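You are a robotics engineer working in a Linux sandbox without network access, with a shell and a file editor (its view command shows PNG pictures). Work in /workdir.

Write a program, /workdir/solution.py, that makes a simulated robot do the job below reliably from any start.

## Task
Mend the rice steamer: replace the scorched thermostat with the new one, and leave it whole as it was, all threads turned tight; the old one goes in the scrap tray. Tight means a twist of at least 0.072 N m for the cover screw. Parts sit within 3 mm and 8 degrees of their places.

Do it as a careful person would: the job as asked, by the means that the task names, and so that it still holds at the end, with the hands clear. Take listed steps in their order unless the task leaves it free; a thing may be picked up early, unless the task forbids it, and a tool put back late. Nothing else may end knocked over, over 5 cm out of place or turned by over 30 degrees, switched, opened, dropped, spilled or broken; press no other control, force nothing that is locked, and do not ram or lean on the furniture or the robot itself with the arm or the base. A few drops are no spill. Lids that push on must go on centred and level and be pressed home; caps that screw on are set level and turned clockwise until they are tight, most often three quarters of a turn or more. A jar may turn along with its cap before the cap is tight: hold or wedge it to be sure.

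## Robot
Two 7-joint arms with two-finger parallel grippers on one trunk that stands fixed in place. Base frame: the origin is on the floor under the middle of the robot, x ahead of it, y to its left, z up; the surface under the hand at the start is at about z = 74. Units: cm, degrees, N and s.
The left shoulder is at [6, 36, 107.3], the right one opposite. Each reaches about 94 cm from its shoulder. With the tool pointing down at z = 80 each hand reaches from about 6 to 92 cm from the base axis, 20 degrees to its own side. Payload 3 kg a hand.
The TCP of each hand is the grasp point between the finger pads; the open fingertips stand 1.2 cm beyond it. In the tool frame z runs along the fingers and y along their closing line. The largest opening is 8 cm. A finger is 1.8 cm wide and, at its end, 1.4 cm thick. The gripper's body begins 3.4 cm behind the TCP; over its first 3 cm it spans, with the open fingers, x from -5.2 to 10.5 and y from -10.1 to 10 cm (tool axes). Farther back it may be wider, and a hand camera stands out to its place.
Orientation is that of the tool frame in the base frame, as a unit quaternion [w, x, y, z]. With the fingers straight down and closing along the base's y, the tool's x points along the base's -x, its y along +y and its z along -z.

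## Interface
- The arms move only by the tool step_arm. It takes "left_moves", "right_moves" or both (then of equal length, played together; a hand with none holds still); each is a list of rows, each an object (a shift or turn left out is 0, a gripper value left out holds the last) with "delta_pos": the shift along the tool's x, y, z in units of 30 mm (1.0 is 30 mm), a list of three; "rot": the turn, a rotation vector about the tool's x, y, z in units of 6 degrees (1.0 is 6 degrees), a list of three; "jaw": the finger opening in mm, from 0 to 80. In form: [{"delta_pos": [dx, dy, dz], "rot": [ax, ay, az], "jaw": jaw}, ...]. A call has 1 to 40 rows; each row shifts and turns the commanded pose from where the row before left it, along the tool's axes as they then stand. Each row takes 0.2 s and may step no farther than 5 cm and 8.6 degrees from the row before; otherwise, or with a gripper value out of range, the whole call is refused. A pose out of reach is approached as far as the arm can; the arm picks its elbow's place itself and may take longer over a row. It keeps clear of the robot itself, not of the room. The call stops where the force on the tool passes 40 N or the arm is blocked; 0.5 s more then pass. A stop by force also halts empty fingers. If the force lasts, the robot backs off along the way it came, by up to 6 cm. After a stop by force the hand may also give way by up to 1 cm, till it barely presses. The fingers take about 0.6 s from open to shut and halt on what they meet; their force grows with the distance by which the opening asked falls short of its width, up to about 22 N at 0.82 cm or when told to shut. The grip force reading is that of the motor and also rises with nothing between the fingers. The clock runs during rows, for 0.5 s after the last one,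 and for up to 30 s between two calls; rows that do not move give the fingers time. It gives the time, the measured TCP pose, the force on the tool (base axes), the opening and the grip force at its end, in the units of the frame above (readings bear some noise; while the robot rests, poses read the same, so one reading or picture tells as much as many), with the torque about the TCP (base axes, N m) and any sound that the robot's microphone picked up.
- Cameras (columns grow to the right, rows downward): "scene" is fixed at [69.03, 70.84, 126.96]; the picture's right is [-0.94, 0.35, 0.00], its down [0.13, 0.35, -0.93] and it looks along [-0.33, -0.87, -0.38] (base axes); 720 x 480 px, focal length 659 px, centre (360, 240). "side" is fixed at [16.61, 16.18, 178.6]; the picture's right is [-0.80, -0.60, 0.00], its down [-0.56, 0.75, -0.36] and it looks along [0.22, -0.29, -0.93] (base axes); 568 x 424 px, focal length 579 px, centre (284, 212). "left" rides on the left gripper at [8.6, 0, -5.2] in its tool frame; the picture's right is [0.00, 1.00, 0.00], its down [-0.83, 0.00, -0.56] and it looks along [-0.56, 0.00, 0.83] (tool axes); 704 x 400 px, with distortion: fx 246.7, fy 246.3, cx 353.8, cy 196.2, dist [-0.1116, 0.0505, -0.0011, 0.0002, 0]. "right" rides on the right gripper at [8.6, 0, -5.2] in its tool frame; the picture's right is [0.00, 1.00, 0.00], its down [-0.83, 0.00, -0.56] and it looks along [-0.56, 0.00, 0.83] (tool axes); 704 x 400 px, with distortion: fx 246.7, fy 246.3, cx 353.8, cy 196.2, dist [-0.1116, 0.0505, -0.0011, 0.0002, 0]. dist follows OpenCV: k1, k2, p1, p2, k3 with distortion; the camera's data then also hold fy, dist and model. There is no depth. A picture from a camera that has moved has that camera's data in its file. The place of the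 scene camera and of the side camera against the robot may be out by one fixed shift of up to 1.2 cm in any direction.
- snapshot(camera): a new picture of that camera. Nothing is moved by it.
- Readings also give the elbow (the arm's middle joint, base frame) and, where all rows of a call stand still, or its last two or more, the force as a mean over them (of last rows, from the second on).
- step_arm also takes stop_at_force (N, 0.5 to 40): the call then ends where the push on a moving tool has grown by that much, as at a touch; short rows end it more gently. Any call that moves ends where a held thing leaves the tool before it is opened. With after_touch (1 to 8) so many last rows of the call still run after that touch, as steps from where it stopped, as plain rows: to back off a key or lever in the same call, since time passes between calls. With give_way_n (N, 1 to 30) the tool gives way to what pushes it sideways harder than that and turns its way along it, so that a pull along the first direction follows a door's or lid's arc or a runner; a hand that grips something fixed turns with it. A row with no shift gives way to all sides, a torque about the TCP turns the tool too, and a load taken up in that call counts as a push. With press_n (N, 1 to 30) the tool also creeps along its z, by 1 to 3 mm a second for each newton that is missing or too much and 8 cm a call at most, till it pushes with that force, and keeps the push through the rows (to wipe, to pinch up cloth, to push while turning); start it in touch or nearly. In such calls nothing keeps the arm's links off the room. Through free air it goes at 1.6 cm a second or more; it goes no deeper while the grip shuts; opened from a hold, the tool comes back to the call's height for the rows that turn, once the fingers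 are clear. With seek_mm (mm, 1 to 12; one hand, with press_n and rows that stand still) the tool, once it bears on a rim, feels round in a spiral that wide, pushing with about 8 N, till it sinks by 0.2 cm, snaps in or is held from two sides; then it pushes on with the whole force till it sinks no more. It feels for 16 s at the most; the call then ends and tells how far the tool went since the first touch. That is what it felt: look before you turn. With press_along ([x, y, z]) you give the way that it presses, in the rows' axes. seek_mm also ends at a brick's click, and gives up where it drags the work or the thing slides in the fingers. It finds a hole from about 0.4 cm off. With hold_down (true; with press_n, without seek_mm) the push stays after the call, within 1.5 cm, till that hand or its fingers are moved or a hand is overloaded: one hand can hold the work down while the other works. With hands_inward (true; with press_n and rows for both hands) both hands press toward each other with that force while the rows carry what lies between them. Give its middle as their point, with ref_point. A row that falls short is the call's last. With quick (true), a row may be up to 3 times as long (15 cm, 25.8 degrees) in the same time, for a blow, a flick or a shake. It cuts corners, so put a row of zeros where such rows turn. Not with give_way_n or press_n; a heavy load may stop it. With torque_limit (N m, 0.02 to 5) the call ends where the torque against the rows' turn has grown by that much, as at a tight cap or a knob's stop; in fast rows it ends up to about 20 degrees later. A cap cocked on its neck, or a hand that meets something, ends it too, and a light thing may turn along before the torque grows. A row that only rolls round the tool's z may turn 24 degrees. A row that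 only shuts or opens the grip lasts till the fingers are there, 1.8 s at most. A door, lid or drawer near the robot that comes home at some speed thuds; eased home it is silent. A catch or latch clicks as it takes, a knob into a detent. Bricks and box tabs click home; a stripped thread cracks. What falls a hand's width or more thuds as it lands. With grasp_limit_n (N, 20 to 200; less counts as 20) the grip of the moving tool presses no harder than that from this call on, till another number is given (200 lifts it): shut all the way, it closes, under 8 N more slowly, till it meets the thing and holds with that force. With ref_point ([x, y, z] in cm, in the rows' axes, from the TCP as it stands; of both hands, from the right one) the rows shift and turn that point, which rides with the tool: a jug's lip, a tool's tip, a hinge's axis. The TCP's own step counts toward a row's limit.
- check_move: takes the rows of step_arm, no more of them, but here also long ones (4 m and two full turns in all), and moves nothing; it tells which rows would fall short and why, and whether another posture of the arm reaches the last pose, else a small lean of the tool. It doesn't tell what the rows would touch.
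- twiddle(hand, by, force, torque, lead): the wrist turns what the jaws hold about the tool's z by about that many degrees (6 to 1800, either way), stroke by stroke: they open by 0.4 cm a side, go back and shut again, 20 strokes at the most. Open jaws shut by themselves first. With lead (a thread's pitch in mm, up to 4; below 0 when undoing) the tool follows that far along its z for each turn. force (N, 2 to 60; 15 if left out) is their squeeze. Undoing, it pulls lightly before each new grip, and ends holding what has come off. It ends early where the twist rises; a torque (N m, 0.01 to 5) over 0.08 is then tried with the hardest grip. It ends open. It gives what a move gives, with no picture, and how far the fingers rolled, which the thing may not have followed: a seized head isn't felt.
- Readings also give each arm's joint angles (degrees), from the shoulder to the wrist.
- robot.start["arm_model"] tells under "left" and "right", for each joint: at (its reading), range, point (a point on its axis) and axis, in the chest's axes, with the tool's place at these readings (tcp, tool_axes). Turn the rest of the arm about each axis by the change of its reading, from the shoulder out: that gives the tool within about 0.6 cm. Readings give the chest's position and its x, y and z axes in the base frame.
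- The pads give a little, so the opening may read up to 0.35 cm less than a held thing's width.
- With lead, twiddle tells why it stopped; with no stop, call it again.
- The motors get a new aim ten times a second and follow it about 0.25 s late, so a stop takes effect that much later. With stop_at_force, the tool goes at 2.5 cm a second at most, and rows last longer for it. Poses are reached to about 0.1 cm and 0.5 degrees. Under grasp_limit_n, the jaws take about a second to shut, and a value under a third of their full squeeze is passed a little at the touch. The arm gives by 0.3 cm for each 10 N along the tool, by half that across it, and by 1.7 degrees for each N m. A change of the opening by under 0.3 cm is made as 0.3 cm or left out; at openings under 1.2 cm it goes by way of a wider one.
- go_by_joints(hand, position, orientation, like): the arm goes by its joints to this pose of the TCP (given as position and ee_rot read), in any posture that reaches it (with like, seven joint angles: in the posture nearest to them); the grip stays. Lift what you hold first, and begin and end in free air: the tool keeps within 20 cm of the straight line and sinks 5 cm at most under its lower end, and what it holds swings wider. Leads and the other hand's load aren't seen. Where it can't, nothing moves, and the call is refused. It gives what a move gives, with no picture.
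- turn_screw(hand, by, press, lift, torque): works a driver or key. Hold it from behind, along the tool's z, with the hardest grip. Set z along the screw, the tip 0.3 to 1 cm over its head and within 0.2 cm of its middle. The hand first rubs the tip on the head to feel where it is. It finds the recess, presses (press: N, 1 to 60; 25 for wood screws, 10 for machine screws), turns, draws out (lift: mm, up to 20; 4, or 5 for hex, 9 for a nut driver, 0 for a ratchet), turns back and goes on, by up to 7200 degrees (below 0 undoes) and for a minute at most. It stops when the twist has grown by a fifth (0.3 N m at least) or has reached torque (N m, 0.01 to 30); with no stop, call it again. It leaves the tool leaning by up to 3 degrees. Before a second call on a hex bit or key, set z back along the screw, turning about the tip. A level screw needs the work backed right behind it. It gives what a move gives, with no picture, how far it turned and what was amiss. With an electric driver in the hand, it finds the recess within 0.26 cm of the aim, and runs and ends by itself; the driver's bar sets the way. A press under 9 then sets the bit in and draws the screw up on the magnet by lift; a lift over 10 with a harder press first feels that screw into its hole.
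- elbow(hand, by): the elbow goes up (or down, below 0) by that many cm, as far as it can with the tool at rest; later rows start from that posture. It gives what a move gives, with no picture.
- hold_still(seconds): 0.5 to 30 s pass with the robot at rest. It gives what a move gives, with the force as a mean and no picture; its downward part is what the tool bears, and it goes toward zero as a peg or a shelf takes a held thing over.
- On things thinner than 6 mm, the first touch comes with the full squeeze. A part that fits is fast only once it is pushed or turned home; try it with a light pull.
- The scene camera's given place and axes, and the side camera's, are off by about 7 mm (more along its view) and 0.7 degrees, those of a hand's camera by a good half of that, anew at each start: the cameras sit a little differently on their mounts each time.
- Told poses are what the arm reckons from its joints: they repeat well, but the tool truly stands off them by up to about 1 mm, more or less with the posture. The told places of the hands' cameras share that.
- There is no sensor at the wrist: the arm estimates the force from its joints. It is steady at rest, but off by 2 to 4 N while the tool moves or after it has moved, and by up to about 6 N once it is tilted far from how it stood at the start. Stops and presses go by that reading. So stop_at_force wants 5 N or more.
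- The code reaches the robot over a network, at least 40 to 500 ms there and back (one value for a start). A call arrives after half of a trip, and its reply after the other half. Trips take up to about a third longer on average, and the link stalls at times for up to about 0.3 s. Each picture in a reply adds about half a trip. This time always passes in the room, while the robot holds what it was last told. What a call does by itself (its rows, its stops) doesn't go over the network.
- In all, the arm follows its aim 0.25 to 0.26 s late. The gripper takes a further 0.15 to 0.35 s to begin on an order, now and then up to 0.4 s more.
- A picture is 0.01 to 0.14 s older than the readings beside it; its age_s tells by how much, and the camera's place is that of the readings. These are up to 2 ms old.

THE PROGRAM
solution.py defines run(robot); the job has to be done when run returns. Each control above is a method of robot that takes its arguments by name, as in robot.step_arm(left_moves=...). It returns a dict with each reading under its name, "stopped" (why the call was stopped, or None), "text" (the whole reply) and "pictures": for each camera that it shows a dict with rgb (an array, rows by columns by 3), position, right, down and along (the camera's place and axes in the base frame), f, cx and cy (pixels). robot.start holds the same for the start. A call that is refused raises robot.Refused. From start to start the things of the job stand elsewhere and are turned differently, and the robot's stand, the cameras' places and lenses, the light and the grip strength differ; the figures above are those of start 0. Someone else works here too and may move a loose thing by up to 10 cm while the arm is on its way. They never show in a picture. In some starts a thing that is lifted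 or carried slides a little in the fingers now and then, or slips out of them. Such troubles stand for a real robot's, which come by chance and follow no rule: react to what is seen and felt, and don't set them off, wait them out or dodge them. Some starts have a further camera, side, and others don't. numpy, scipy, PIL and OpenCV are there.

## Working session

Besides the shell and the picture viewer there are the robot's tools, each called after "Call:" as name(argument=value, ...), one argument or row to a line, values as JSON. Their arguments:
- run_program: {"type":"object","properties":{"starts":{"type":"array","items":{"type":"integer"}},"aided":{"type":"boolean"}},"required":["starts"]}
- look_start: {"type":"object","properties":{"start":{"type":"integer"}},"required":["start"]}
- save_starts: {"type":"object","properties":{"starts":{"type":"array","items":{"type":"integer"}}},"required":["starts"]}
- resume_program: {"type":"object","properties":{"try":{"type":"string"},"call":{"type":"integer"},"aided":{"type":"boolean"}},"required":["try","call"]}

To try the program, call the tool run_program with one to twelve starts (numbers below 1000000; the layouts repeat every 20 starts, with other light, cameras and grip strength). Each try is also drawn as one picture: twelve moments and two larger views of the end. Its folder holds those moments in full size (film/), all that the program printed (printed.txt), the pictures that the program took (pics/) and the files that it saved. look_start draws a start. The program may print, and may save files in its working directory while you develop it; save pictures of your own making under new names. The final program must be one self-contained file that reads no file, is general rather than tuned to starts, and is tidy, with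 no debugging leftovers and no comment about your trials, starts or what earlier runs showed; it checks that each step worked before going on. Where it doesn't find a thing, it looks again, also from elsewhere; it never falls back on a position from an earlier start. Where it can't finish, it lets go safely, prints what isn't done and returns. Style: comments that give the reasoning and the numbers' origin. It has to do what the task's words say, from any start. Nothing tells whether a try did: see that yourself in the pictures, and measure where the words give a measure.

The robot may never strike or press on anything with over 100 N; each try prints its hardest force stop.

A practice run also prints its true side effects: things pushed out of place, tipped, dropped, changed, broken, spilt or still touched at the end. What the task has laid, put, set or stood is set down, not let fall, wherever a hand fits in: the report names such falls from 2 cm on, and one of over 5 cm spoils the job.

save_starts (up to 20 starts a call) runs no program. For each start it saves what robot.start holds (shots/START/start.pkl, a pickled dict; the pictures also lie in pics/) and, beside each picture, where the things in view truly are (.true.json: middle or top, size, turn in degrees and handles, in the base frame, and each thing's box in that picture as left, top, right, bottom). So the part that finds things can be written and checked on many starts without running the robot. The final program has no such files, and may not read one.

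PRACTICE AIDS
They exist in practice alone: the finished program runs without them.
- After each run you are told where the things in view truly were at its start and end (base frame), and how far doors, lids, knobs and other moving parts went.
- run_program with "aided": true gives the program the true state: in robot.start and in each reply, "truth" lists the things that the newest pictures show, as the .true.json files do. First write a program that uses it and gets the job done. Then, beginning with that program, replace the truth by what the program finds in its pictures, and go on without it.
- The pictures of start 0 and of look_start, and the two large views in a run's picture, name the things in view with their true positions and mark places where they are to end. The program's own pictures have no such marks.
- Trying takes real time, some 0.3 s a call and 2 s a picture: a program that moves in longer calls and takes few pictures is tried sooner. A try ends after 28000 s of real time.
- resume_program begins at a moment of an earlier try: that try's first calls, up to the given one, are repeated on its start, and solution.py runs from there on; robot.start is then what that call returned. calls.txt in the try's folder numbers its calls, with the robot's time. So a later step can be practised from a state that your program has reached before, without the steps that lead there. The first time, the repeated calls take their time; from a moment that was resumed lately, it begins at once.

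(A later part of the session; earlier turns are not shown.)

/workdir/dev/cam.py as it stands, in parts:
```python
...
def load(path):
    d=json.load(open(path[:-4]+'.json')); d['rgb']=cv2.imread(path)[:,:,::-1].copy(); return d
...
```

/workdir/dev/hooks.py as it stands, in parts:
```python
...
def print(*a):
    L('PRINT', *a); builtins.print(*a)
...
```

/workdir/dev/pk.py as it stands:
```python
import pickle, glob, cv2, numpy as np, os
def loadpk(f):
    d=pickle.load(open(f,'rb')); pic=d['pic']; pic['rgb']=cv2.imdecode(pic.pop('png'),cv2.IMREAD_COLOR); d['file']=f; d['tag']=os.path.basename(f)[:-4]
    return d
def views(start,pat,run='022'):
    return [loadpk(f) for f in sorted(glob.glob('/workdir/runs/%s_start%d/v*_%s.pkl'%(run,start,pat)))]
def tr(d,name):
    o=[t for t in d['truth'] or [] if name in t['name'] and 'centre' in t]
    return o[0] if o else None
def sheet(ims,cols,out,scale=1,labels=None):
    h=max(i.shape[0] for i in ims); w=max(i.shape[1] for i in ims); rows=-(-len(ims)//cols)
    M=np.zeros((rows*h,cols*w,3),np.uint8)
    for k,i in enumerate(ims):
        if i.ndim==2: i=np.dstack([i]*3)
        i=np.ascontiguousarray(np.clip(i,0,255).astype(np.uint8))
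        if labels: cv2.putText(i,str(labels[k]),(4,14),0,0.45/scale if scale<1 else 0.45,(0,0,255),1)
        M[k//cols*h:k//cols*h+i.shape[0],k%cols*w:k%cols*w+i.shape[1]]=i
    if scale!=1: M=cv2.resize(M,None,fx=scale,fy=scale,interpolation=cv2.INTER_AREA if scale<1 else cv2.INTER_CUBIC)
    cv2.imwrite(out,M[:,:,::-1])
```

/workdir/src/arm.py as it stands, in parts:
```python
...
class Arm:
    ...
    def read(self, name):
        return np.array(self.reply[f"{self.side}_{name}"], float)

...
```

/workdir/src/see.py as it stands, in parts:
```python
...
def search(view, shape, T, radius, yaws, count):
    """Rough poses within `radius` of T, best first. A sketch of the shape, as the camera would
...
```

Call:
run_program(
  starts=[196,197,198,199,200,201,202,203,204,205,206,207],
  aided=true,
)

```text
start 196: the program ran to its end; ended at 1670 s after 908 calls; force stops 0; side effects: none; picture: runs/056_start196/film.png
truly, at the start (base frame, cm): new thermostat middle [63.1, -8.9, 77.1], turned -118.0 degrees; rice steamer bottom cover middle [52.8, 8.5, 90.7], turned -90.0 degrees; cover screw middle [52.8, 16.1, 89.9], turned -90.0 degrees; scrap top [42.8, -17.0, 75.6], turned -90.0 degrees; scrap tray middle [42.8, -17.0, 76.6], turned -90.0 degrees; rice steamer leaflet middle [82.4, -17.7, 87.3], turned -102.0 degrees; upturned rice steamer middle [51.7, 8.5, 82.9], turned -90.0 degrees; stubby screwdriver middle [36.8, 0.0, 76.8], turned -90.0 degrees
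truly, at the end (base frame, cm): new thermostat middle [53.0, 8.5, 87.1], turned -119.0 degrees; rice steamer bottom cover middle [53.1, 8.5, 90.7], turned -90.0 degrees; cover screw middle [53.1, 16.1, 89.9], turned -122.0 degrees; cover screw middle [53.0, 0.9, 89.9], turned -127.0 degrees; scorched thermostat middle [43.0, -16.9, 77.5], turned -90.0 degrees; scrap top [42.8, -17.0, 75.6], turned -90.0 degrees; scrap tray middle [42.8, -17.0, 76.6], turned -90.0 degrees; rice steamer leaflet middle [82.4, -17.7, 87.3], turned -102.0 degrees; upturned rice steamer middle [52.0, 8.5, 82.9], turned -90.0 degrees
The steamer is mended.

start 197: the program ran to its end; ended at 1751 s after 865 calls; force stops 0; side effects: none; picture: runs/056_start197/film.png
truly, at the start (base frame, cm): new thermostat middle [56.2, -12.8, 77.1], turned -80.0 degrees; rice steamer bottom cover middle [52.8, 8.5, 90.7], turned -90.0 degrees; cover screw middle [52.8, 16.1, 89.9], turned -90.0 degrees; cover screw middle [52.8, 0.9, 89.9], turned -90.0 degrees; scrap top [42.8, -17.0, 75.6], turned -90.0 degrees; upturned rice steamer middle [51.7, 8.5, 82.9], turned -90.0 degrees; rice steamer leaflet middle [79.4, -20.7, 87.3], turned -94.0 degrees; rice steamer job board middle [49.8, 8.5, 75.1], turned -90.0 degrees; scrap tray middle [42.8, -17.0, 76.6], turned -90.0 degrees; stubby screwdriver middle [36.8, 0.0, 76.8], turned -90.0 degrees
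truly, at the end (base frame, cm): new thermostat middle [53.0, 8.3, 87.1], turned -51.0 degrees; rice steamer bottom cover middle [53.0, 8.2, 90.7], turned -90.0 degrees; cover screw middle [53.0, 15.9, 89.9], turned -125.0 degrees; cover screw middle [53.0, 0.7, 89.9], turned -129.0 degrees; scorched thermostat middle [43.1, -17.0, 77.5], turned -90.0 degrees; scrap top [42.8, -17.0, 75.6], turned -90.0 degrees; scrap tray middle [42.8, -17.0, 76.6], turned -90.0 degrees; rice steamer leaflet middle [79.4, -20.7, 87.3], turned -94.0 degrees; upturned rice steamer middle [51.9, 8.3, 82.9], turned -90.0 degrees
The steamer is mended.

start 198: the program ran to its end; ended at 1207 s after 656 calls; force stops 1, the hardest at 40 N; side effects: none; picture: runs/056_start198/film.png
truly, at the start (base frame, cm): new thermostat middle [67.5, -12.0, 77.1], turned 78.0 degrees; rice steamer bottom cover middle [57.8, 8.5, 90.7], turned -90.0 degrees; cover screw middle [57.8, 16.1, 89.9], turned -90.0 degrees; cover screw middle [57.8, 0.9, 89.9], turned -90.0 degrees; scrap top [47.8, -17.0, 75.6], turned -90.0 degrees; upturned rice steamer middle [56.7, 8.5, 82.9], turned -90.0 degrees; scrap tray middle [47.8, -17.0, 76.6], turned -90.0 degrees; rice steamer leaflet middle [88.5, -14.2, 87.3], turned -76.0 degrees; rice steamer job board middle [54.8, 8.5, 75.1], turned -90.0 degrees; stubby screwdriver middle [41.8, 0.0, 76.8], turned -90.0 degrees
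truly, at the end (base frame, cm): new thermostat middle [63.7, -4.0, 77.1], turned 78.0 degrees; thermostat spring middle [46.9, 34.4, 75.8], turned -101.0 degrees; switch lever middle [60.8, -23.5, 75.8], turned -90.0 degrees; rice steamer bottom cover middle [60.2, 31.8, 77.1], turned -90.0 degrees; cover screw middle [60.2, 39.3, 76.3], turned 149.0 degrees; cover screw middle [60.2, 24.2, 76.3], turned 137.0 degrees; scorched thermostat middle [48.1, -17.0, 77.5], turned -90.0 degrees; scrap top [47.8, -17.0, 75.6], turned -90.0 degrees; scrap tray middle [47.8, -17.0, 76.6], turned -90.0 degrees; rice steamer leaflet middle [88.5, -14.2, 87.3], turned -76.0 degrees; upturned rice steamer middle [56.8, 8.4, 82.9], turned -90.0 degrees; stubby screwdriver middle [41.9, 0.1, 76.8], turned -90.0 degrees
Trying again: the new thermostat slipped out of the fingers.
Stopped: the new thermostat cannot be found. Not done: seat the new thermostat; put back the spring; put back the lever; put back the cover; tighten the first screw; tighten the second screw; put back the screwdriver.

start 199: the program ran to its end; ended at 597 s after 318 calls; force stops 0; side effects: none; picture: runs/056_start199/film.png
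truly, at the start (base frame, cm): new thermostat middle [55.7, -6.3, 77.1], turned -14.0 degrees; rice steamer bottom cover middle [47.8, 13.5, 90.7], turned -90.0 degrees; cover screw middle [47.8, 21.1, 89.9], turned -90.0 degrees; cover screw middle [47.8, 5.9, 89.9], turned -90.0 degrees; scrap top [37.8, -12.0, 75.6], turned -90.0 degrees; rice steamer leaflet middle [80.4, -8.7, 87.3], turned -90.0 degrees; upturned rice steamer middle [46.7, 13.5, 82.9], turned -90.0 degrees
truly, at the end (base frame, cm): new thermostat middle [55.7, -6.3, 77.1], turned -14.0 degrees; switch lever middle [44.7, 13.5, 88.8], turned -90.0 degrees; rice steamer bottom cover middle [48.9, 21.7, 90.9], turned -84.0 degrees; cover screw middle [48.2, 29.1, 88.8], turned 77.0 degrees; cover screw middle [49.7, 14.2, 91.3], turned -37.0 degrees; scorched thermostat middle [48.0, 13.5, 87.1], turned -90.0 degrees; scrap top [37.8, -12.0, 75.6], turned -90.0 degrees; scrap tray middle [37.8, -12.0, 76.6], turned -90.0 degrees; upturned rice steamer middle [46.9, 13.5, 82.9], turned -90.0 degrees; rice steamer leaflet middle [80.4, -8.7, 87.3], turned -90.0 degrees; rice steamer job board middle [44.8, 13.5, 75.1], turned -90.0 degrees
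Trying again: the screwdriver slipped out of the fingers.
Trying again: the cover slipped out of the fingers.
Stopped: the cover cannot be found. Not done: take off the cover; take out the lever; take out the spring; put the old thermostat in the tray; seat the new thermostat; put back the spring; put back the lever; put back the cover; tighten the first screw; tighten the second screw; put back the screwdriver.

start 200: the program ran to its end; ended at 1666 s after 953 calls; force stops 1, the hardest at 40 N; side effects: none; picture: runs/056_start200/film.png
truly, at the start (base frame, cm): new thermostat middle [55.3, -11.5, 77.1], turned 156.0 degrees; rice steamer bottom cover middle [47.8, 8.5, 90.7], turned -90.0 degrees; cover screw middle [47.8, 16.1, 89.9], turned -90.0 degrees; cover screw middle [47.8, 0.9, 89.9], turned -90.0 degrees; scrap top [37.8, -17.0, 75.6], turned -90.0 degrees; scrap tray middle [37.8, -17.0, 76.6], turned -90.0 degrees; rice steamer leaflet middle [75.2, -21.4, 87.3], turned -86.0 degrees; upturned rice steamer middle [46.7, 8.5, 82.9], turned -90.0 degrees; stubby screwdriver middle [31.8, 0.0, 76.8], turned -90.0 degrees; rice steamer job board middle [44.8, 8.5, 75.1], turned -90.0 degrees
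truly, at the end (base frame, cm): new thermostat middle [48.1, 8.5, 87.1], turned 159.0 degrees; rice steamer bottom cover middle [48.0, 8.5, 90.7], turned -91.0 degrees; cover screw middle [48.2, 16.1, 89.9], turned 168.0 degrees; cover screw middle [47.9, 0.9, 89.9], turned 143.0 degrees; scorched thermostat middle [38.2, -16.8, 77.5], turned -82.0 degrees; scrap top [37.8, -17.0, 75.6], turned -90.0 degrees; rice steamer leaflet middle [75.2, -21.4, 87.3], turned -86.0 degrees; scrap tray middle [37.8, -17.0, 76.6], turned -90.0 degrees; upturned rice steamer middle [47.0, 8.5, 82.9], turned -91.0 degrees
The steamer is mended.

start 201: the program ran to its end; ended at 1676 s after 878 calls; force stops 0; side effects: none; picture: runs/056_start201/film.png
truly, at the start (base frame, cm): new thermostat middle [61.1, -8.1, 77.1], turned 111.0 degrees; rice steamer bottom cover middle [57.8, 8.5, 90.7], turned -90.0 degrees; cover screw middle [57.8, 16.1, 89.9], turned -90.0 degrees; cover screw middle [57.8, 0.9, 89.9], turned -90.0 degrees; scrap top [47.8, -17.0, 75.6], turned -90.0 degrees; scrap tray middle [47.8, -17.0, 76.6], turned -90.0 degrees; stubby screwdriver middle [41.8, 0.0, 76.8], turned -90.0 degrees; upturned rice steamer middle [56.7, 8.5, 82.9], turned -90.0 degrees
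truly, at the end (base frame, cm): new thermostat middle [58.0, 8.4, 87.1], turned 36.0 degrees; rice steamer bottom cover middle [57.9, 8.4, 90.7], turned -90.0 degrees; cover screw middle [58.1, 12.7, 90.5], turned 25.0 degrees; cover screw middle [57.9, 0.8, 90.3], turned 48.0 degrees; scorched thermostat middle [48.1, -17.0, 77.5], turned -90.0 degrees; scrap top [47.8, -17.0, 75.6], turned -90.0 degrees; scrap tray middle [47.8, -17.0, 76.6], turned -90.0 degrees; rice steamer leaflet middle [88.4, -17.2, 87.3], turned -95.0 degrees; upturned rice steamer middle [56.9, 8.4, 82.9], turned -90.0 degrees; stubby screwdriver middle [41.8, 0.0, 76.8], turned -91.0 degrees
Trying again: the fingers were stopped short of the spring.
Trying again: the fingers did not close on the spring.
Trying again: the tip has slid off the screw.
Trying again: the tip has slid off the screw.
Trying again: the tip has slid off the screw.
Trying again: the tip has slid off the screw.
Trying again: the tip has slid off the screw.
Stopped: the tip has slid off the screw. Not done: tighten the first screw; tighten the second screw; put back the screwdriver.

start 202: the program ran to its end; ended at 1711 s after 903 calls; force stops 0; side effects: none; picture: runs/056_start202/film.png
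truly, at the start (base frame, cm): new thermostat middle [57.2, -5.2, 77.1], turned 92.0 degrees; rice steamer bottom cover middle [47.8, 13.5, 90.7], turned -90.0 degrees; cover screw middle [47.8, 21.1, 89.9], turned -90.0 degrees; cover screw middle [47.8, 5.9, 89.9], turned -90.0 degrees; scrap top [37.8, -12.0, 75.6], turned -90.0 degrees; rice steamer leaflet middle [79.6, -13.9, 87.3], turned -99.0 degrees; upturned rice steamer middle [46.7, 13.5, 82.9], turned -90.0 degrees; scrap tray middle [37.8, -12.0, 76.6], turned -90.0 degrees; rice steamer job board middle [44.8, 13.5, 75.1], turned -90.0 degrees
truly, at the end (base frame, cm): new thermostat middle [48.1, 13.5, 87.1], turned 92.0 degrees; rice steamer bottom cover middle [48.1, 13.4, 90.7], turned -90.0 degrees; cover screw middle [48.1, 21.0, 89.9], turned -121.0 degrees; cover screw middle [48.1, 5.8, 89.9], turned -123.0 degrees; scorched thermostat middle [38.1, -11.9, 77.5], turned -91.0 degrees; scrap top [37.8, -12.0, 75.6], turned -90.0 degrees; rice steamer leaflet middle [79.6, -13.9, 87.3], turned -99.0 degrees; scrap tray middle [37.8, -12.0, 76.6], turned -90.0 degrees; upturned rice steamer middle [47.0, 13.4, 82.9], turned -90.0 degrees; rice steamer job board middle [44.9, 13.5, 75.1], turned -90.0 degrees
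The steamer is mended.

start 203: the program ran to its end; ended at 1534 s after 869 calls; force stops 0; side effects: none; picture: runs/056_start203/film.png
truly, at the start (base frame, cm): new thermostat middle [66.2, -14.9, 77.1], turned 36.0 degrees; rice steamer bottom cover middle [57.8, 3.5, 90.7], turned -90.0 degrees; cover screw middle [57.8, 11.1, 89.9], turned -90.0 degrees; cover screw middle [57.8, -4.1, 89.9], turned -90.0 degrees; scrap top [47.8, -22.0, 75.6], turned -90.0 degrees; upturned rice steamer middle [56.7, 3.5, 82.9], turned -90.0 degrees; rice steamer job board middle [54.8, 3.5, 75.1], turned -90.0 degrees; scrap tray middle [47.8, -22.0, 76.6], turned -90.0 degrees; rice steamer leaflet middle [85.5, -24.0, 87.3], turned -94.0 degrees
truly, at the end (base frame, cm): new thermostat middle [58.0, 3.4, 87.1], turned 50.0 degrees; rice steamer bottom cover middle [58.1, 3.4, 90.7], turned -90.0 degrees; cover screw middle [58.1, 11.0, 89.9], turned 77.0 degrees; cover screw middle [58.0, -4.2, 89.9], turned -131.0 degrees; scorched thermostat middle [48.0, -21.9, 77.5], turned -90.0 degrees; scrap top [47.8, -22.0, 75.6], turned -90.0 degrees; scrap tray middle [47.8, -22.0, 76.6], turned -90.0 degrees; rice steamer leaflet middle [85.5, -24.0, 87.3], turned -94.0 degrees; stubby screwdriver middle [42.1, -4.9, 76.8], turned -91.0 degrees; upturned rice steamer middle [57.0, 3.4, 82.9], turned -90.0 degrees; rice steamer job board middle [54.9, 3.5, 75.1], turned -90.0 degrees
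The steamer is mended.

start 204: the program ran to its end; ended at 1587 s after 915 calls; force stops 0; side effects: none; picture: runs/056_start204/film.png
truly, at the start (base frame, cm): new thermostat middle [69.1, -6.9, 77.1], turned 45.0 degrees; rice steamer bottom cover middle [57.8, 13.5, 90.7], turned -90.0 degrees; cover screw middle [57.8, 21.1, 89.9], turned -90.0 degrees; cover screw middle [57.8, 5.9, 89.9], turned -90.0 degrees; scrap top [47.8, -12.0, 75.6], turned -90.0 degrees; upturned rice steamer middle [56.7, 13.5, 82.9], turned -90.0 degrees; scrap tray middle [47.8, -12.0, 76.6], turned -90.0 degrees; rice steamer job board middle [54.8, 13.5, 75.1], turned -90.0 degrees; stubby screwdriver middle [41.8, 5.0, 76.8], turned -90.0 degrees; rice steamer leaflet middle [84.0, -12.0, 87.3], turned -92.0 degrees
truly, at the end (base frame, cm): new thermostat middle [58.0, 13.3, 87.1], turned 45.0 degrees; rice steamer bottom cover middle [58.0, 13.3, 90.7], turned -90.0 degrees; cover screw middle [58.1, 21.0, 89.9], turned -99.0 degrees; cover screw middle [58.0, 5.8, 89.9], turned -102.0 degrees; scorched thermostat middle [48.0, -12.0, 77.5], turned -89.0 degrees; scrap top [47.8, -12.0, 75.6], turned -90.0 degrees; scrap tray middle [47.8, -12.0, 76.6], turned -90.0 degrees; upturned rice steamer middle [57.0, 13.4, 82.9], turned -90.0 degrees; rice steamer leaflet middle [84.0, -12.0, 87.3], turned -92.0 degrees; rice steamer job board middle [54.9, 13.5, 75.1], turned -90.0 degrees
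The steamer is mended.

start 205: the program ran to its end; ended at 1449 s after 836 calls; force stops 1, the hardest at 40 N; side effects: none; picture: runs/056_start205/film.png
truly, at the start (base frame, cm): new thermostat middle [59.2, -11.9, 77.1], turned -19.0 degrees; rice steamer bottom cover middle [52.8, 8.5, 90.7], turned -90.0 degrees; cover screw middle [52.8, 16.1, 89.9], turned -90.0 degrees; cover screw middle [52.8, 0.9, 89.9], turned -90.0 degrees; scrap top [42.8, -17.0, 75.6], turned -90.0 degrees; upturned rice steamer middle [51.7, 8.5, 82.9], turned -90.0 degrees; rice steamer job board middle [49.8, 8.5, 75.1], turned -90.0 degrees; rice steamer leaflet middle [85.7, -18.5, 87.3], turned -82.0 degrees; stubby screwdriver middle [36.8, 0.0, 76.8], turned -90.0 degrees; scrap tray middle [42.8, -17.0, 76.6], turned -90.0 degrees
truly, at the end (base frame, cm): new thermostat middle [53.1, 8.3, 87.1], turned -3.0 degrees; rice steamer bottom cover middle [53.1, 8.4, 90.7], turned -90.0 degrees; cover screw middle [53.1, 15.9, 89.9], turned -113.0 degrees; cover screw middle [53.0, 0.7, 89.9], turned -128.0 degrees; scorched thermostat middle [43.0, -17.0, 77.5], turned -90.0 degrees; scrap top [42.8, -17.0, 75.6], turned -90.0 degrees; scrap tray middle [42.8, -17.0, 76.6], turned -90.0 degrees; rice steamer leaflet middle [85.7, -18.5, 87.3], turned -82.0 degrees; upturned rice steamer middle [52.0, 8.3, 82.9], turned -90.0 degrees
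The steamer is mended.

start 206: the program ran to its end; ended at 971 s after 505 calls; force stops 0; side effects: none; picture: runs/056_start206/film.png
truly, at the start (base frame, cm): new thermostat middle [69.5, -6.5, 77.1], turned -108.0 degrees; rice steamer bottom cover middle [57.8, 13.5, 90.7], turned -90.0 degrees; cover screw middle [57.8, 21.1, 89.9], turned -90.0 degrees; cover screw middle [57.8, 5.9, 89.9], turned -90.0 degrees; scrap top [47.8, -12.0, 75.6], turned -90.0 degrees; scrap tray middle [47.8, -12.0, 76.6], turned -90.0 degrees; upturned rice steamer middle [56.7, 13.5, 82.9], turned -90.0 degrees; stubby screwdriver middle [41.8, 5.0, 76.8], turned -90.0 degrees; rice steamer job board middle [54.8, 13.5, 75.1], turned -90.0 degrees
truly, at the end (base frame, cm): new thermostat middle [69.5, -6.5, 77.1], turned -108.0 degrees; switch lever middle [62.8, -18.6, 75.8], turned -90.0 degrees; rice steamer bottom cover middle [60.2, 36.8, 77.1], turned -90.0 degrees; scorched thermostat middle [58.0, 13.3, 87.1], turned -90.0 degrees; scrap top [47.8, -12.0, 75.6], turned -90.0 degrees; scrap tray middle [47.8, -12.0, 76.6], turned -90.0 degrees; upturned rice steamer middle [56.9, 13.4, 82.9], turned -90.0 degrees; rice steamer job board middle [54.8, 13.5, 75.1], turned -90.0 degrees; rice steamer leaflet middle [89.0, -15.5, 87.3], turned -99.0 degrees
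Trying again: the spring slipped out of the fingers.
Stopped: there is no room for a hand at the spring. Not done: take out the spring; put the old thermostat in the tray; seat the new thermostat; put back the spring; put back the lever; put back the cover; tighten the first screw; tighten the second screw; put back the screwdriver.

start 207: the program ran to its end; ended at 1466 s after 870 calls; force stops 0; side effects: none; picture: runs/056_start207/film.png
truly, at the start (base frame, cm): new thermostat middle [68.7, -3.4, 77.1], turned -47.0 degrees; rice steamer bottom cover middle [57.8, 13.5, 90.7], turned -90.0 degrees; cover screw middle [57.8, 21.1, 89.9], turned -90.0 degrees; cover screw middle [57.8, 5.9, 89.9], turned -90.0 degrees; scrap top [53.1, -10.9, 75.6], turned 81.0 degrees; scrap tray middle [53.1, -10.9, 76.6], turned 81.0 degrees; rice steamer leaflet middle [89.0, -14.6, 87.3], turned -88.0 degrees; upturned rice steamer middle [56.7, 13.5, 82.9], turned -90.0 degrees; stubby screwdriver middle [41.8, 5.0, 76.8], turned -90.0 degrees; rice steamer job board middle [54.8, 13.5, 75.1], turned -90.0 degrees
truly, at the end (base frame, cm): new thermostat middle [58.2, 13.4, 87.1], turned -47.0 degrees; rice steamer bottom cover middle [58.1, 13.4, 90.7], turned -90.0 degrees; cover screw middle [58.1, 5.8, 89.9], turned 165.0 degrees; scorched thermostat middle [53.3, -10.8, 77.5], turned -77.0 degrees; scrap top [53.1, -10.9, 75.6], turned 82.0 degrees; scrap tray middle [53.1, -10.9, 76.6], turned 82.0 degrees; upturned rice steamer middle [57.0, 13.4, 82.9], turned -90.0 degrees; rice steamer job board middle [54.9, 13.5, 75.1], turned -90.0 degrees; rice steamer leaflet middle [89.0, -14.6, 87.3], turned -88.0 degrees
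The steamer is mended.
```

```bash
cd /workdir; grep -B5 -A22 "slipped" runs/056_start198/log.txt | grep -v LOOK | cut -c1-235; echo; grep -B4 -A3 "slipped" runs/056_start199/log.txt | grep -v LOOK | cut -c1-235; grep "MISS" runs/056_start199/log.txt | cut -c1-200
```

```text
 1142     r lift/grasp/close n1 [ 67.59 -12.12   2.39] y0.1 F [ 0.1 -0.1  1.4] Tz 0.08 gap 3.63 J[17 44  5] J7 24.8 E[ 32 -27 124]    
 1144     r put_in/pick/lift n5 [ 67.55 -12.1    3.15] y0.1 F [ 1.1  0.5 -1.4] Tz 0.07 gap 3.63 J[16 43  5] J7 24.7 E[ 32 -27 125]  new th [67.5, -12.0, 77.9] y78.0 t0  
 1146     r pick/lift/move n5 [ 67.57 -12.19   5.43] y0.1 F [ 0.3 -0.2 -0.8] Tz -0.02 gap 3.63 J[16 40  5] J7 24.5 E[ 31 -28 126]  new th [67.5, -12.1, 80.2] y78.0 t0  
 1148     r put_in/hover/travel n8 [ 67.55 -12.18  21.96] y0.1 F [ 1.6  0.6 -0.5] Tz 0.05 gap 3.63 J[15 25  7] J7 23.2 E[ 26 -30 132]  new th [67.5, -12.1, 96.7] y78.0 t0  
 1150     r hover/travel/move n8 [61.38  1.04 21.96] y0.1 F [ 1.8 -0.6  0.9] Tz 0.0 gap 0.0 J[25 26 10] J7 36.9 E[ 25 -26 132]   STOP in row 4 the held thing left the tool; the commanded pose is now the measured  EXTRA heard: thud
 1150 PRINT Trying again: the new thermostat slipped out of the fingers.
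 1152     r put_in/pick/jaws n2 [61.38  1.04 21.97] y0.1 F [ 2.  -0.6  0.7] Tz 0.07 gap 4.81 J[25 26 10] J7 36.9 E[ 25 -26 132]    
 1152   MISS new thermostat [61.39  1.04 10.  ] y0.1 l0.0 moved 0.00 [0.45, 0.34, 0.52, 0.49, 0.45, 0.49, 0.43, 0.29, 0.48, 0.29, 0.18] 0.2s new th [63.7, -4.0, 77.1] y78.0 t0
 1154     r seek/overlook/travel n5 [61.37  1.09 27.01] y0.1 F [ 1.1 -0.6 -0.1] Tz -0.04 gap 4.81 J[25 23 10] J7 36.5 E[ 23 -26 133]    
 1156     r overlook/travel/move n6 [66.76  0.9  27.86] y-0.2 F [0.7 1.3 1.4] Tz -0.08 gap 4.81 J[24 58 11] J7 32.0 E[ 34 -22 117]    
 1156   SPOT new thermostat [ 51.32 -12.28  10.  ] y0.1 l0.0 moved 16.70 [0.3, 0.16, 0.24, 0.34, 0.24, 0.59, 0.29, 0.24, 0.27, 0.2, 0.35] 0.2s new th [63.7, -4.0, 77.1] y78.0 t0
 1159     r pick/overlook/travel n4 [66.74  0.92 27.83] y-0.0 F [0.6 1.2 1.1] Tz -0.09 gap 4.81 J[24 58 11] J7 32.0 E[ 34 -22 117]    
 1163     r overlook/travel/move n7 [ 57.25 -12.28  28.04] y-0.2 F [ 1.4  2.  -1.2] Tz 0.12 gap 4.81 J[12 19 10] J7 21.7 E[ 23 -31 134]    
 1163   MISS new thermostat [ 51.32 -12.28  10.  ] y0.1 l0.0 moved 0.00 [0.21, 0.21, 0.18, 0.21, 0.21, 0.07, 0.23, 0.13, 0.1, 0.07, 0.2] 0.3s new th [63.7, -4.0, 77.1] y78.0 t0
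 1165     r seek/overlook/travel n4 [ 57.39 -12.25  28.03] y0.4 F [ 1.6  2.3 -1.1] Tz 0.08 gap 4.81 J[13 20 10] J7 21.3 E[ 24 -31 134]    
 1165   MISS new thermostat [ 51.32 -12.28  10.  ] y0.1 l0.0 moved 0.00 [0.21, 0.21, 0.14, 0.21, 0.1, 0.07, 0.21, 0.17, 0.11, 0.07, 0.26] 0.3s new th [63.7, -4.0, 77.1] y78.0 t0
 1168     r seek/overlook/travel n4 [ 57.39 -12.26  28.03] y-0.2 F [ 1.6  2.2 -1.4] Tz 0.08 gap 4.81 J[12 20 10] J7 21.7 E[ 24 -31 134]    
 1170     r overlook/travel/move n5 [ 60.32 -21.28  28.01] y-0.3 F [ 1.3  1.6 -0.9] Tz -0.02 gap 4.81 J[ 7 20  7] J7 13.7 E[ 24 -33 134]    
 1170   MISS new thermostat [ 51.32 -12.28  10.  ] y0.1 l0.0 moved 0.00 [0.07, 0.09, 0.06, 0.07, 0.1, 0.08, 0.15, 0.21, 0.23, 0.15, 0.13] 0.4s new th [63.7, -4.0, 77.1] y78.0 t0
 1172     r seek/overlook/travel n4 [ 60.32 -21.26  28.01] y0.2 F [ 1.2  2.4 -1.3] Tz 0.06 gap 4.81 J[ 7 20  7] J7 13.3 E[ 24 -33 134]    
 1175     r overlook/travel/move n7 [60.33 -3.21 28.04] y0.1 F [ 1.2  1.2 -1.5] Tz -0.15 gap 4.81 J[18 33 12] J7 29.1 E[ 28 -27 130]    
 1175   MISS new thermostat [ 51.32 -12.28  10.  ] y0.1 l0.0 moved 0.00 [0.11, 0.02, 0.18, 0.07, 0.05, 0.08, 0.06, 0.16, 0.07, 0.12, 0.15] 0.3s new th [63.7, -4.0, 77.1] y78.0 t0

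  133     r grasp/close/jaws n2 [31.74  2.28  1.4 ] y90.0 F [ 0.5 -1.1 -0.7] Tz 0.08 gap 0.55 J[47 24  8] J7 -39.0 E[ 19 -20 133]    
  134     r lift/grasp/close n1 [31.74  2.29  1.4 ] y90.0 F [ 0.4 -1.  -0.6] Tz 0.08 gap 0.55 J[47 24  8] J7 -39.0 E[ 19 -20 133]    
  135     r fetch_driver/pick/lift n5 [31.76  2.27  2.23] y90.0 F [ 1.6 -0.9 -2.2] Tz 0.08 gap 0.55 J[46 23  9] J7 -38.9 E[ 19 -21 133]    
  137     r pick/lift/move n5 [31.78  2.28  4.37] y90.0 F [0.1 0.3 1.1] Tz -0.01 gap 0.0 J[45 19 10] J7 -39.0 E[ 18 -22 135]   STOP in row 5 the held thing left the tool; the commanded pose is now the measured  
  137 PRINT Trying again: the screwdriver slipped out of the fingers.
  138     r fetch_driver/pick/jaws n2 [31.79  2.28  4.38] y90.0 F [0.1 0.7 1. ] Tz -0.03 gap 2.6 J[45 19 10] J7 -39.0 E[ 18 -22 135]    
  140     r pick/hover/travel n4 [31.73  2.23  6.92] y89.9 F [-0.6  1.9 -0.6] Tz 0.07 gap 2.6 J[43 14 12] J7 -40.2 E[ 16 -24 136]    
--
  552     l take_off_cover/pick/lift n5 [48.01 13.48 17.06] y-0.0 F [-0.2 -0.7 -1.4] Tz 0.03 gap 3.94 J[17  2 11] J7 28.4 E[ 14  32 139]  bottom [48.0, 13.5, 91.5] y-90.0 t0  
  554     l pick/lift/move n5 [47.9  13.55 19.34] y0.1 F [-0.9 -0.4 -1.3] Tz -0.15 gap 3.94 J[17 -1 11] J7 27.7 E[ 13  32 139]  bottom [47.9, 13.5, 93.7] y-90.0 t0  
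  555     l set_aside/set_down/travel n4 [47.93 13.51 22.01] y0.1 F [-1.  -0.4 -0.7] Tz 0.06 gap 3.94 J[17 -4 11] J7 27.2 E[ 11  33 139]  bottom [47.9, 13.5, 96.4] y-90.0 t0  
  556     l set_down/travel/move n8 [49.18 27.55 22.06] y-0.1 F [-1.5 -1.1  0.7] Tz -0.13 gap 0.0 J[ 10 -10   1] J7 10.6 E[  9  35 140]   STOP in row 4 the held thing left the tool; the commanded pose is now the measured  
  556 PRINT Trying again: the cover slipped out of the fingers.
  558     l take_off_cover/pick/jaws n2 [49.24 27.56 22.03] y-0.1 F [-1.  -1.   0.7] Tz -0.13 gap 5.64 J[ 10 -10   2] J7 10.7 E[  9  35 140]    
  558   MISS cover [49.2  27.55  1.3 ] y-0.1 l0.0 moved 0.00 [0.07, 0.08, 0.08, 0.07, 0.06, 0.08, 0.07, 0.07, 0.07, 0.07, 0.08, 0.07, 0.08, 0.16, 0.17, 0.18, 0.17, 0.14, 0.18] 2.8s bottom [48.9, 21.7, 90.9] y-84.0 t10
  558   MISS cover [49.2  27.55  1.3 ] y-0.1 l0.0 moved 0.00 [0.07, 0.08, 0.08, 0.07, 0.06, 0.08, 0.07, 0.07, 0.07, 0.07, 0.08, 0.07, 0.08, 0.16, 0.17, 0.18, 0.17, 0.14, 0.18] 2.8s bottom [48.9, 21.7,
  565   MISS cover [49.2  27.55  1.3 ] y-0.1 l0.0 moved 0.00 [0.12, 0.13, 0.13, 0.13, 0.13, 0.13, 0.13, 0.13, 0.12, 0.13, 0.13, 0.11, 0.12, 0.18, 0.19, 0.24, 0.18, 0.24, 0.21] 2.9s bottom [48.9, 21.7,
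  571   MISS cover [49.2  27.55  1.3 ] y-0.1 l0.0 moved 0.00 [0.18, 0.19, 0.18, 0.17, 0.18, 0.18, 0.19, 0.19, 0.18, 0.17, 0.18, 0.16, 0.17, 0.2, 0.17, 0.19, 0.18, 0.17, 0.12] 2.8s bottom [48.9, 21.7, 
  578   MISS cover [49.2  27.55  1.3 ] y-0.1 l0.0 moved 0.00 [0.09, 0.07, 0.07, 0.08, 0.09, 0.09, 0.09, 0.09, 0.1, 0.09, 0.09, 0.09, 0.09, 0.19, 0.18, 0.2, 0.18, 0.21, 0.22] 2.8s bottom [48.9, 21.7, 9
  584   MISS cover [49.2  27.55  1.3 ] y-0.1 l0.0 moved 0.00 [0.17, 0.15, 0.17, 0.18, 0.17, 0.16, 0.18, 0.17, 0.17, 0.16, 0.16, 0.18, 0.18, 0.22, 0.16, 0.17, 0.22, 0.22, 0.16] 2.8s bottom [48.9, 21.7,
  590   MISS cover [49.2  27.55  1.3 ] y-0.1 l0.0 moved 0.00 [0.12, 0.19, 0.11, 0.16, 0.18, 0.18, 0.11, 0.14, 0.12, 0.12, 0.19, 0.16, 0.12, 0.28, 0.27, 0.28, 0.32, 0.33, 0.31] 2.6s bottom [48.9, 21.7,
```

```bash
cd /workdir && grep -A70 "slipped" runs/056_start206/log.txt | grep "SPOT\|MISS\|PRINT" | sed 's/\[0\.[0-9, .]*\] [0-9.]*s/../' | cut -c1-200;  grep -B3 "slipped" runs/056_start206/log.txt | cut -c1-200; for s in 196 197 198 200 201 202 203 204 205 206 207; do echo "== $s"; python3 - $s <<'EOF'
import sys,re
L=open('/workdir/runs/056_start%s/log.txt'%sys.argv[1]).read().split('\n'); o=''
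for l in L:
    if 'PLACE' in l: o+='\n P'+l.split('PLACE')[1][:3]
    m=re.search(r'(SPOT|MISS) spring \[(.*?)\].*?moved \S+ \[(.*?)\] \S+ ?(.*)',l)
    if m and o:
        q=max(map(float,m[3].split(','))); t=re.search(r'\[(.*?)\]',m[4]); e=''
        if t and m[1]=='SPOT':
            a=list(map(float,m[2].split())); b=list(map(float,t[1].split(','))); e='/%.1f'%(((a[0]-b[0])**2+(a[1]-b[1])**2)**.5)
        o+=' %s%.2f%s'%(m[1][0],q,e)
    if 'PRINT' in l and o and 'mended' not in l: o+=' !'+l[25:60]
    if 'scrap_old' in l and 'STEP' in l: break
print(o[1:].replace('\n',' |'))
EOF
done
```

```text
  964 PRINT Trying again: the spring slipped out of the fingers.
  966 PRINT Stopped: there is no room for a hand at the spring. Not done: take out the spring; put the old thermostat in the tray; seat the new thermostat; put back the spring; put back the lever; put
  959     l set_down/travel/move n6 [66.86 38.33 22.03] y-75.2 F [-0.9  1.1  0.7] Tz -0.17 gap 2.4 J[-4 16  2] J7 -76.8 E[ 23  37 135]    
  961     l set_down/travel/move n7 [66.86 38.35  5.16] y-75.2 F [-0.4  0.1  0.8] Tz -0.09 gap 2.4 J[-4 34  2] J7 -75.9 E[ 30  38 129]    
  964     l take_out_spring/set_down/touch n22 [66.85 38.35  3.7 ] y-75.0 F [-0.4  0.1  2.9] Tz 0.11 gap 1.81 J[-4 36  2] J7 -75.7 E[ 31  38 128]   STOP in row 9 the held thing left the tool; the comm
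  964 PRINT Trying again: the spring slipped out of the fingers.
== 196
 P 0  M0.67 M0.69 M0.55 M0.45 S0.97/0.0 M0.56 M0.62 M0.50 S0.74/0.0 | P 1  M0.59 M0.46 M0.69 S0.80/0.1 M0.45 M0.65 M0.67 S0.85/0.0 | P 2  M0.65 M0.38 M0.65 M0.66 S0.92/0.1 M0.68 M0.69 M0.57 M0.65 M0.56 S1.00/0.1 | P 3  M0.58 M0.38 M0.65 M0.44 M0.52 S0.85 M0.71 M0.59 S0.97/0.1 M0.77 M0.69 S0.84/0.1
== 197
 P 0  M0.63 S0.78/0.1 M0.62 S0.74 | P 1  S0.88/0.1 M0.52 S0.77 | P 2  S0.80 M0.51 S0.80 | P 3  M0.52 M0.53 M0.53 M0.47 M0.49 S0.94 S0.93 S0.88/0.0
== 198
 P 0  S0.84/0.1 M0.51 M0.66 M0.38 S0.91/0.1 | P 1  M0.62 M0.46 S0.89/0.1 M0.48 S0.79 | P 2  S0.94 M0.46 S0.71 | P 3  M0.50 M0.41 M0.53 M0.42 M0.45 S0.85 M0.67 M0.61 S0.98/0.2 S0.83/0.0 S0.86/0.1
== 200
 P 0  M0.61 S0.76/0.3 M0.63 S0.77 | P 1  S1.00/0.1 M0.56 M0.59 M0.51 S0.83/0.1 | P 2  M0.55 M0.64 M0.57 S0.86/0.2 M0.59 S0.70 | P 3  M0.58 M0.50 M0.59 M0.51 M0.45 M0.81 S0.90 M0.81 M0.78 S0.94/0.1 S0.83/0.1
== 201
 P 0  M0.68 M0.35 S0.81/0.1 M0.55 S0.92 | P 1  S0.89/0.1 M0.45 M0.60 M0.50 M0.68 M0.65 S0.93/0.1 ! the fingers were stopped short of  S0.79 M0.49 M0.60 M0.57 M0.64 S0.82/0.2 ! the fingers did not close on the s S0.73 M0.61 M0.59 S0.88/0.1 | P 2  S0.71 M0.59 M0.69 S0.73/0.1 | P 3  M0.57 M0.47 M0.58 M0.46 M0.47 M0.59 S0.92 M0.74 M0.62 S0.92/0.0 S0.88/0.1
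== 202
 P 0  M0.58 M0.54 M0.63 M0.47 S0.90/0.1 M0.59 M0.56 M0.54 S0.77/0.1 | P 1  S0.80/0.2 M0.55 M0.67 M0.68 S0.78/0.0 | P 2  S0.81/0.0 M0.48 M0.38 M0.56 S0.78/0.1 | P 3  M0.45 M0.42 M0.59 M0.46 M0.48 M0.79 M0.80 S1.00/0.1 M0.63 S0.92 M0.78 M0.51 S0.99/0.1
== 203
 P 0  S0.76 M0.66 M0.67 M0.60 S0.85/0.1 | P 1  M0.62 M0.56 M0.64 S0.79/0.2 M0.53 S0.74 | P 2  S0.97 M0.66 M0.57 M0.48 S0.82/0.2 | P 3  M0.58 M0.43 M0.64 M0.43 M0.43 M0.77 M0.75 S0.91/0.0 M0.76 M0.76 S0.99/0.0 S0.89/0.1
== 204
 P 0  S0.91/0.1 M0.50 S0.72 | P 1  S0.93/0.0 M0.53 S0.77 | P 2  M0.63 M0.54 S0.95/0.1 M0.52 S0.79 | P 3  M0.55 M0.37 M0.56 M0.43 M0.49 S0.90 M0.56 M0.56 S0.93/0.2 M0.78 M0.70 S0.95/0.2
== 205
 P 0  S0.86 S0.71/0.1 | P 1  S1.00/0.0 M0.57 S0.89 | P 2  S1.00 M0.53 M0.69 S0.81/0.1 | P 3  M0.57 M0.41 M0.54 M0.43 M0.48 M0.69 S0.89 M0.78 S0.83 S0.85/0.1
== 206
 P 0  M0.53 M0.42 S0.90/0.1 M0.53 M0.53 S0.81/0.0 | P 1  S0.76/0.1 M0.60 S0.80 | P 2  ! the spring slipped out of the fing !e is no room for a hand at the spri
== 207
 P 0  M0.58 M0.58 M0.55 M0.46 S0.90/0.2 M0.58 M0.56 M0.57 S0.82/0.2 | P 1  S0.89 M0.63 S0.83 | P 2  M0.53 M0.68 S0.86 M0.60 S0.78 | P 3  M0.55 M0.50 M0.57 M0.43 M0.49 M0.67 M0.71 S0.89/0.2 M0.73 M0.66 S0.90/0.2 S0.82/0.1
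```

```bash
cd /workdir && grep -A200 "PLACE 1" runs/056_start201/log.txt | grep -v "LOOK\|MISS\|overlook" | grep "PLACE\|grasp\|PRINT\|SPOT\|lift\|touch" | sed 's/\[0\.[0-9, .]*\] [0-9.]*s/../' | head -36 | cut -c1-140; python3 - <<'EOF'
exec(open('/workdir/dev/e2.py').read())
F=sorted(glob.glob('/workdir/runs/056_start201/v*.pkl'))
last=None
for f in F:
    d=pickle.load(open(f,'rb')); S=[(t['centre'],t['tilt']) for t in d['truth'] or [] if 'cover screw' in t['name']]
    if ('spring' in f or 'cover' in f) and S!=last: print(f.split('/')[-1],S); last=S
EOF
```

```text
  760 PLACE 1 [62.05 36.66  1.3 ]
  772     l take_out_spring/set_down/touch n23 [62.15 36.63  2.69] y45.0 F [-0.9  0.4  1.4] Tz 0.17 gap 2.37 J[-5 32  4] J7 47.8 E[ 30  38 1
  773     l take_out_spring/set_down/touch n10 [62.14 36.58  2.69] y45.0 F [-0.1  0.7  0.8] Tz 0.14 gap 2.37 J[-5 32  4] J7 47.8 E[ 30  38 1
  785   SPOT spring [61.9  36.84  1.32] y0.0 l0.0 moved 5.15 .. spring [61.9, 36.7, 77.1] y-43.0 t0
  818   SPOT spring [61.91 36.75  1.3 ] y0.0 l0.0 moved 0.09 .. spring [61.9, 36.7, 77.1] y-43.0 t0
  828     l lift/grasp/move n3 [61.9  36.74  5.16] y45.0 F [-0.8 -1.1  1.8] Tz 0.24 gap 4.18 J[ 2 28 -2] J7 42.7 E[ 28  36 131]    
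  830     l lift/grasp/move n7 [61.84 36.71  3.35] y45.0 F [ 1.2 -1.2  0.8] Tz 0.06 gap 4.18 J[ 2 30 -2] J7 42.6 E[ 29  36 130]   STOP in ro
  831     l lift/grasp/jaws n2 [61.84 36.71  3.35] y45.0 F [ 1.2 -1.2  0.9] Tz 0.06 gap 4.18 J[ 2 30 -2] J7 42.6 E[ 29  36 130]    
  833     l lift/grasp/move n5 [62.04 36.96  8.29] y45.0 F [ 0.  -1.3 -0.1] Tz 0.14 gap 4.18 J[ 2 24 -3] J7 42.7 E[ 26  36 133]    
  833 PRINT Trying again: the fingers were stopped short of the spring.
  838   SPOT spring [61.97 36.9   1.32] y0.0 l0.0 moved 5.22 .. 
  865   SPOT spring [61.82 36.79  1.3 ] y0.0 l0.0 moved 0.18 .. spring [62.0, 36.7, 77.1] y-43.0 t0
  875     l lift/grasp/move n4 [61.79 36.76  5.16] y44.8 F [ 2.8 -1.6  1.3] Tz 0.08 gap 4.18 J[ 9 28 -9] J7 37.9 E[ 28  34 131]    
  876     l grasp/settle/move n3 [61.83 36.85  5.18] y45.3 F [ 2.1 -1.7  0.6] Tz -0.02 gap 4.18 J[ 9 28 -9] J7 38.2 E[ 28  34 131]    
  879     l lift/grasp/move n8 [61.81 36.74  2.63] y44.8 F [-0.2 -1.1  1.1] Tz 0.1 gap 4.18 J[ 8 32 -8] J7 37.2 E[ 30  34 130]    
  880     l grasp/settle/move n3 [61.81 36.74  2.63] y45.3 F [ 0.  -1.9  1.1] Tz 0.14 gap 4.18 J[ 8 32 -8] J7 37.6 E[ 29  34 130]    
  886     l grasp/close/jaws n2 [61.81 36.74  2.64] y45.3 F [ 0.  -1.9  1.1] Tz 0.14 gap 3.18 J[ 8 32 -8] J7 37.7 E[ 29  34 130]    
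  892     l grasp/close/jaws n2 [61.81 36.74  2.64] y45.3 F [-0.2 -1.9  1.5] Tz 0.14 gap 3.15 J[ 8 32 -8] J7 37.7 E[ 29  34 130]    
  894     l lift/grasp/close n1 [61.81 36.74  2.64] y45.3 F [-0.1 -1.9  1.2] Tz 0.14 gap 3.15 J[ 8 32 -8] J7 37.7 E[ 29  34 130]    
  895     l lift/grasp/jaws n2 [61.81 36.74  2.65] y45.3 F [ 0.  -1.9  1.1] Tz 0.13 gap 4.25 J[ 8 32 -8] J7 37.7 E[ 29  34 130]    
  897     l lift/grasp/move n5 [62.06 37.03  8.26] y29.5 F [-0.2 -1.  -0.1] Tz 0.03 gap 4.25 J[ 6 24 -7] J7 25.0 E[ 26  35 133]    
  897 PRINT Trying again: the fingers did not close on the spring.
  901   SPOT spring [62.18 36.64  1.32] y0.0 l0.0 moved 5.06 .. 
  920   SPOT spring [62.16 36.72  1.3 ] y0.0 l0.0 moved 0.08 .. spring [62.2, 36.6, 77.1] y-45.0 t0
  929     l lift/grasp/move n3 [62.16 36.75  5.16] y29.8 F [0.2 0.4 1.7] Tz 0.05 gap 4.25 J[ 10  29 -10] J7 21.7 E[ 28  34 131]    
  932     l lift/grasp/move n7 [62.15 36.68  2.66] y29.8 F [ 0.9 -1.   1.4] Tz 0.01 gap 4.25 J[10 32 -9] J7 21.4 E[ 30  33 130]    
  933     l grasp/close/jaws n2 [62.15 36.68  2.66] y29.8 F [ 0.8 -1.1  1.4] Tz 0.01 gap 2.44 J[10 32 -9] J7 21.4 E[ 30  33 130]    
  935     l grasp/close/jaws n2 [62.15 36.68  2.66] y29.8 F [ 0.8 -1.   1.4] Tz 0.01 gap 2.37 J[10 32 -9] J7 21.4 E[ 30  33 130]    
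  936     l lift/grasp/close n1 [62.15 36.68  2.66] y29.8 F [ 0.8 -1.   1.4] Tz 0.01 gap 2.37 J[10 32 -9] J7 21.4 E[ 30  33 130]    
  938     l pick_spring/pick/lift n5 [62.16 36.71  3.57] y29.8 F [-0.1 -0.9 -0.1] Tz 0.1 gap 2.37 J[ 10  31 -10] J7 21.7 E[ 29  33 130]  spr
  939     l pick/lift/move n5 [62.21 36.71  5.62] y29.8 F [-0.1 -0.7 -1. ] Tz -0.05 gap 2.37 J[ 10  28 -10] J7 22.3 E[ 28  33 131]  spring [
  941 PLACE 2 [63.42 27.01  1.3 ]
  952     l take_out_spring/set_down/touch n22 [63.41 26.99  2.67] y-90.2 F [-0.3 -2.1  1.1] Tz 0.32 gap 2.37 J[10 34 -1] J7 -82.2 E[ 30  32
  953     l take_out_spring/set_down/touch n10 [63.41 27.    2.66] y-89.8 F [ 0.3 -2.1  0.9] Tz 0.32 gap 2.37 J[10 34 -1] J7 -82.2 E[ 30  32
  966   SPOT spring [63.44 26.99  1.32] y0.0 l0.0 moved 5.88 .. 
  986   SPOT spring [63.33 26.99  1.3 ] y0.0 l0.0 moved 0.11 .. spring [63.4, 26.9, 77.1] y-166.0 t0
v047_l_take-off-cover_spot.pkl [([57.8, 16.0, 90.3], 0), ([57.9, 0.8, 90.3], 0)]
v048_l_take-off-cover_spot.pkl [([60.2, 39.5, 76.3], 0), ([60.3, 24.3, 76.3], 0)]
v057_l_pick-spring_spot.pkl [([60.4, 37.7, 76.9], 72), ([60.4, 24.6, 76.3], 0)]
v064_l_pick-spring_spot.pkl [([60.3, 37.6, 76.9], 72), ([60.4, 24.6, 76.3], 0)]
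v070_l_pick-spring_spot.pkl [([60.5, 37.2, 76.9], 72), ([60.4, 24.6, 76.3], 0)]
v074_l_pick-spring_spot.pkl [([60.2, 36.4, 76.9], 72), ([60.4, 24.6, 76.3], 0)]
v103_l_put-back-cover_check_hold.pkl [([58.0, 12.6, 95.9], 72), ([57.9, 0.8, 95.3], 0)]
v104_l_put-back-cover_seat.pkl [([58.1, 12.8, 90.5], 72), ([57.9, 0.8, 90.3], 0)]
```

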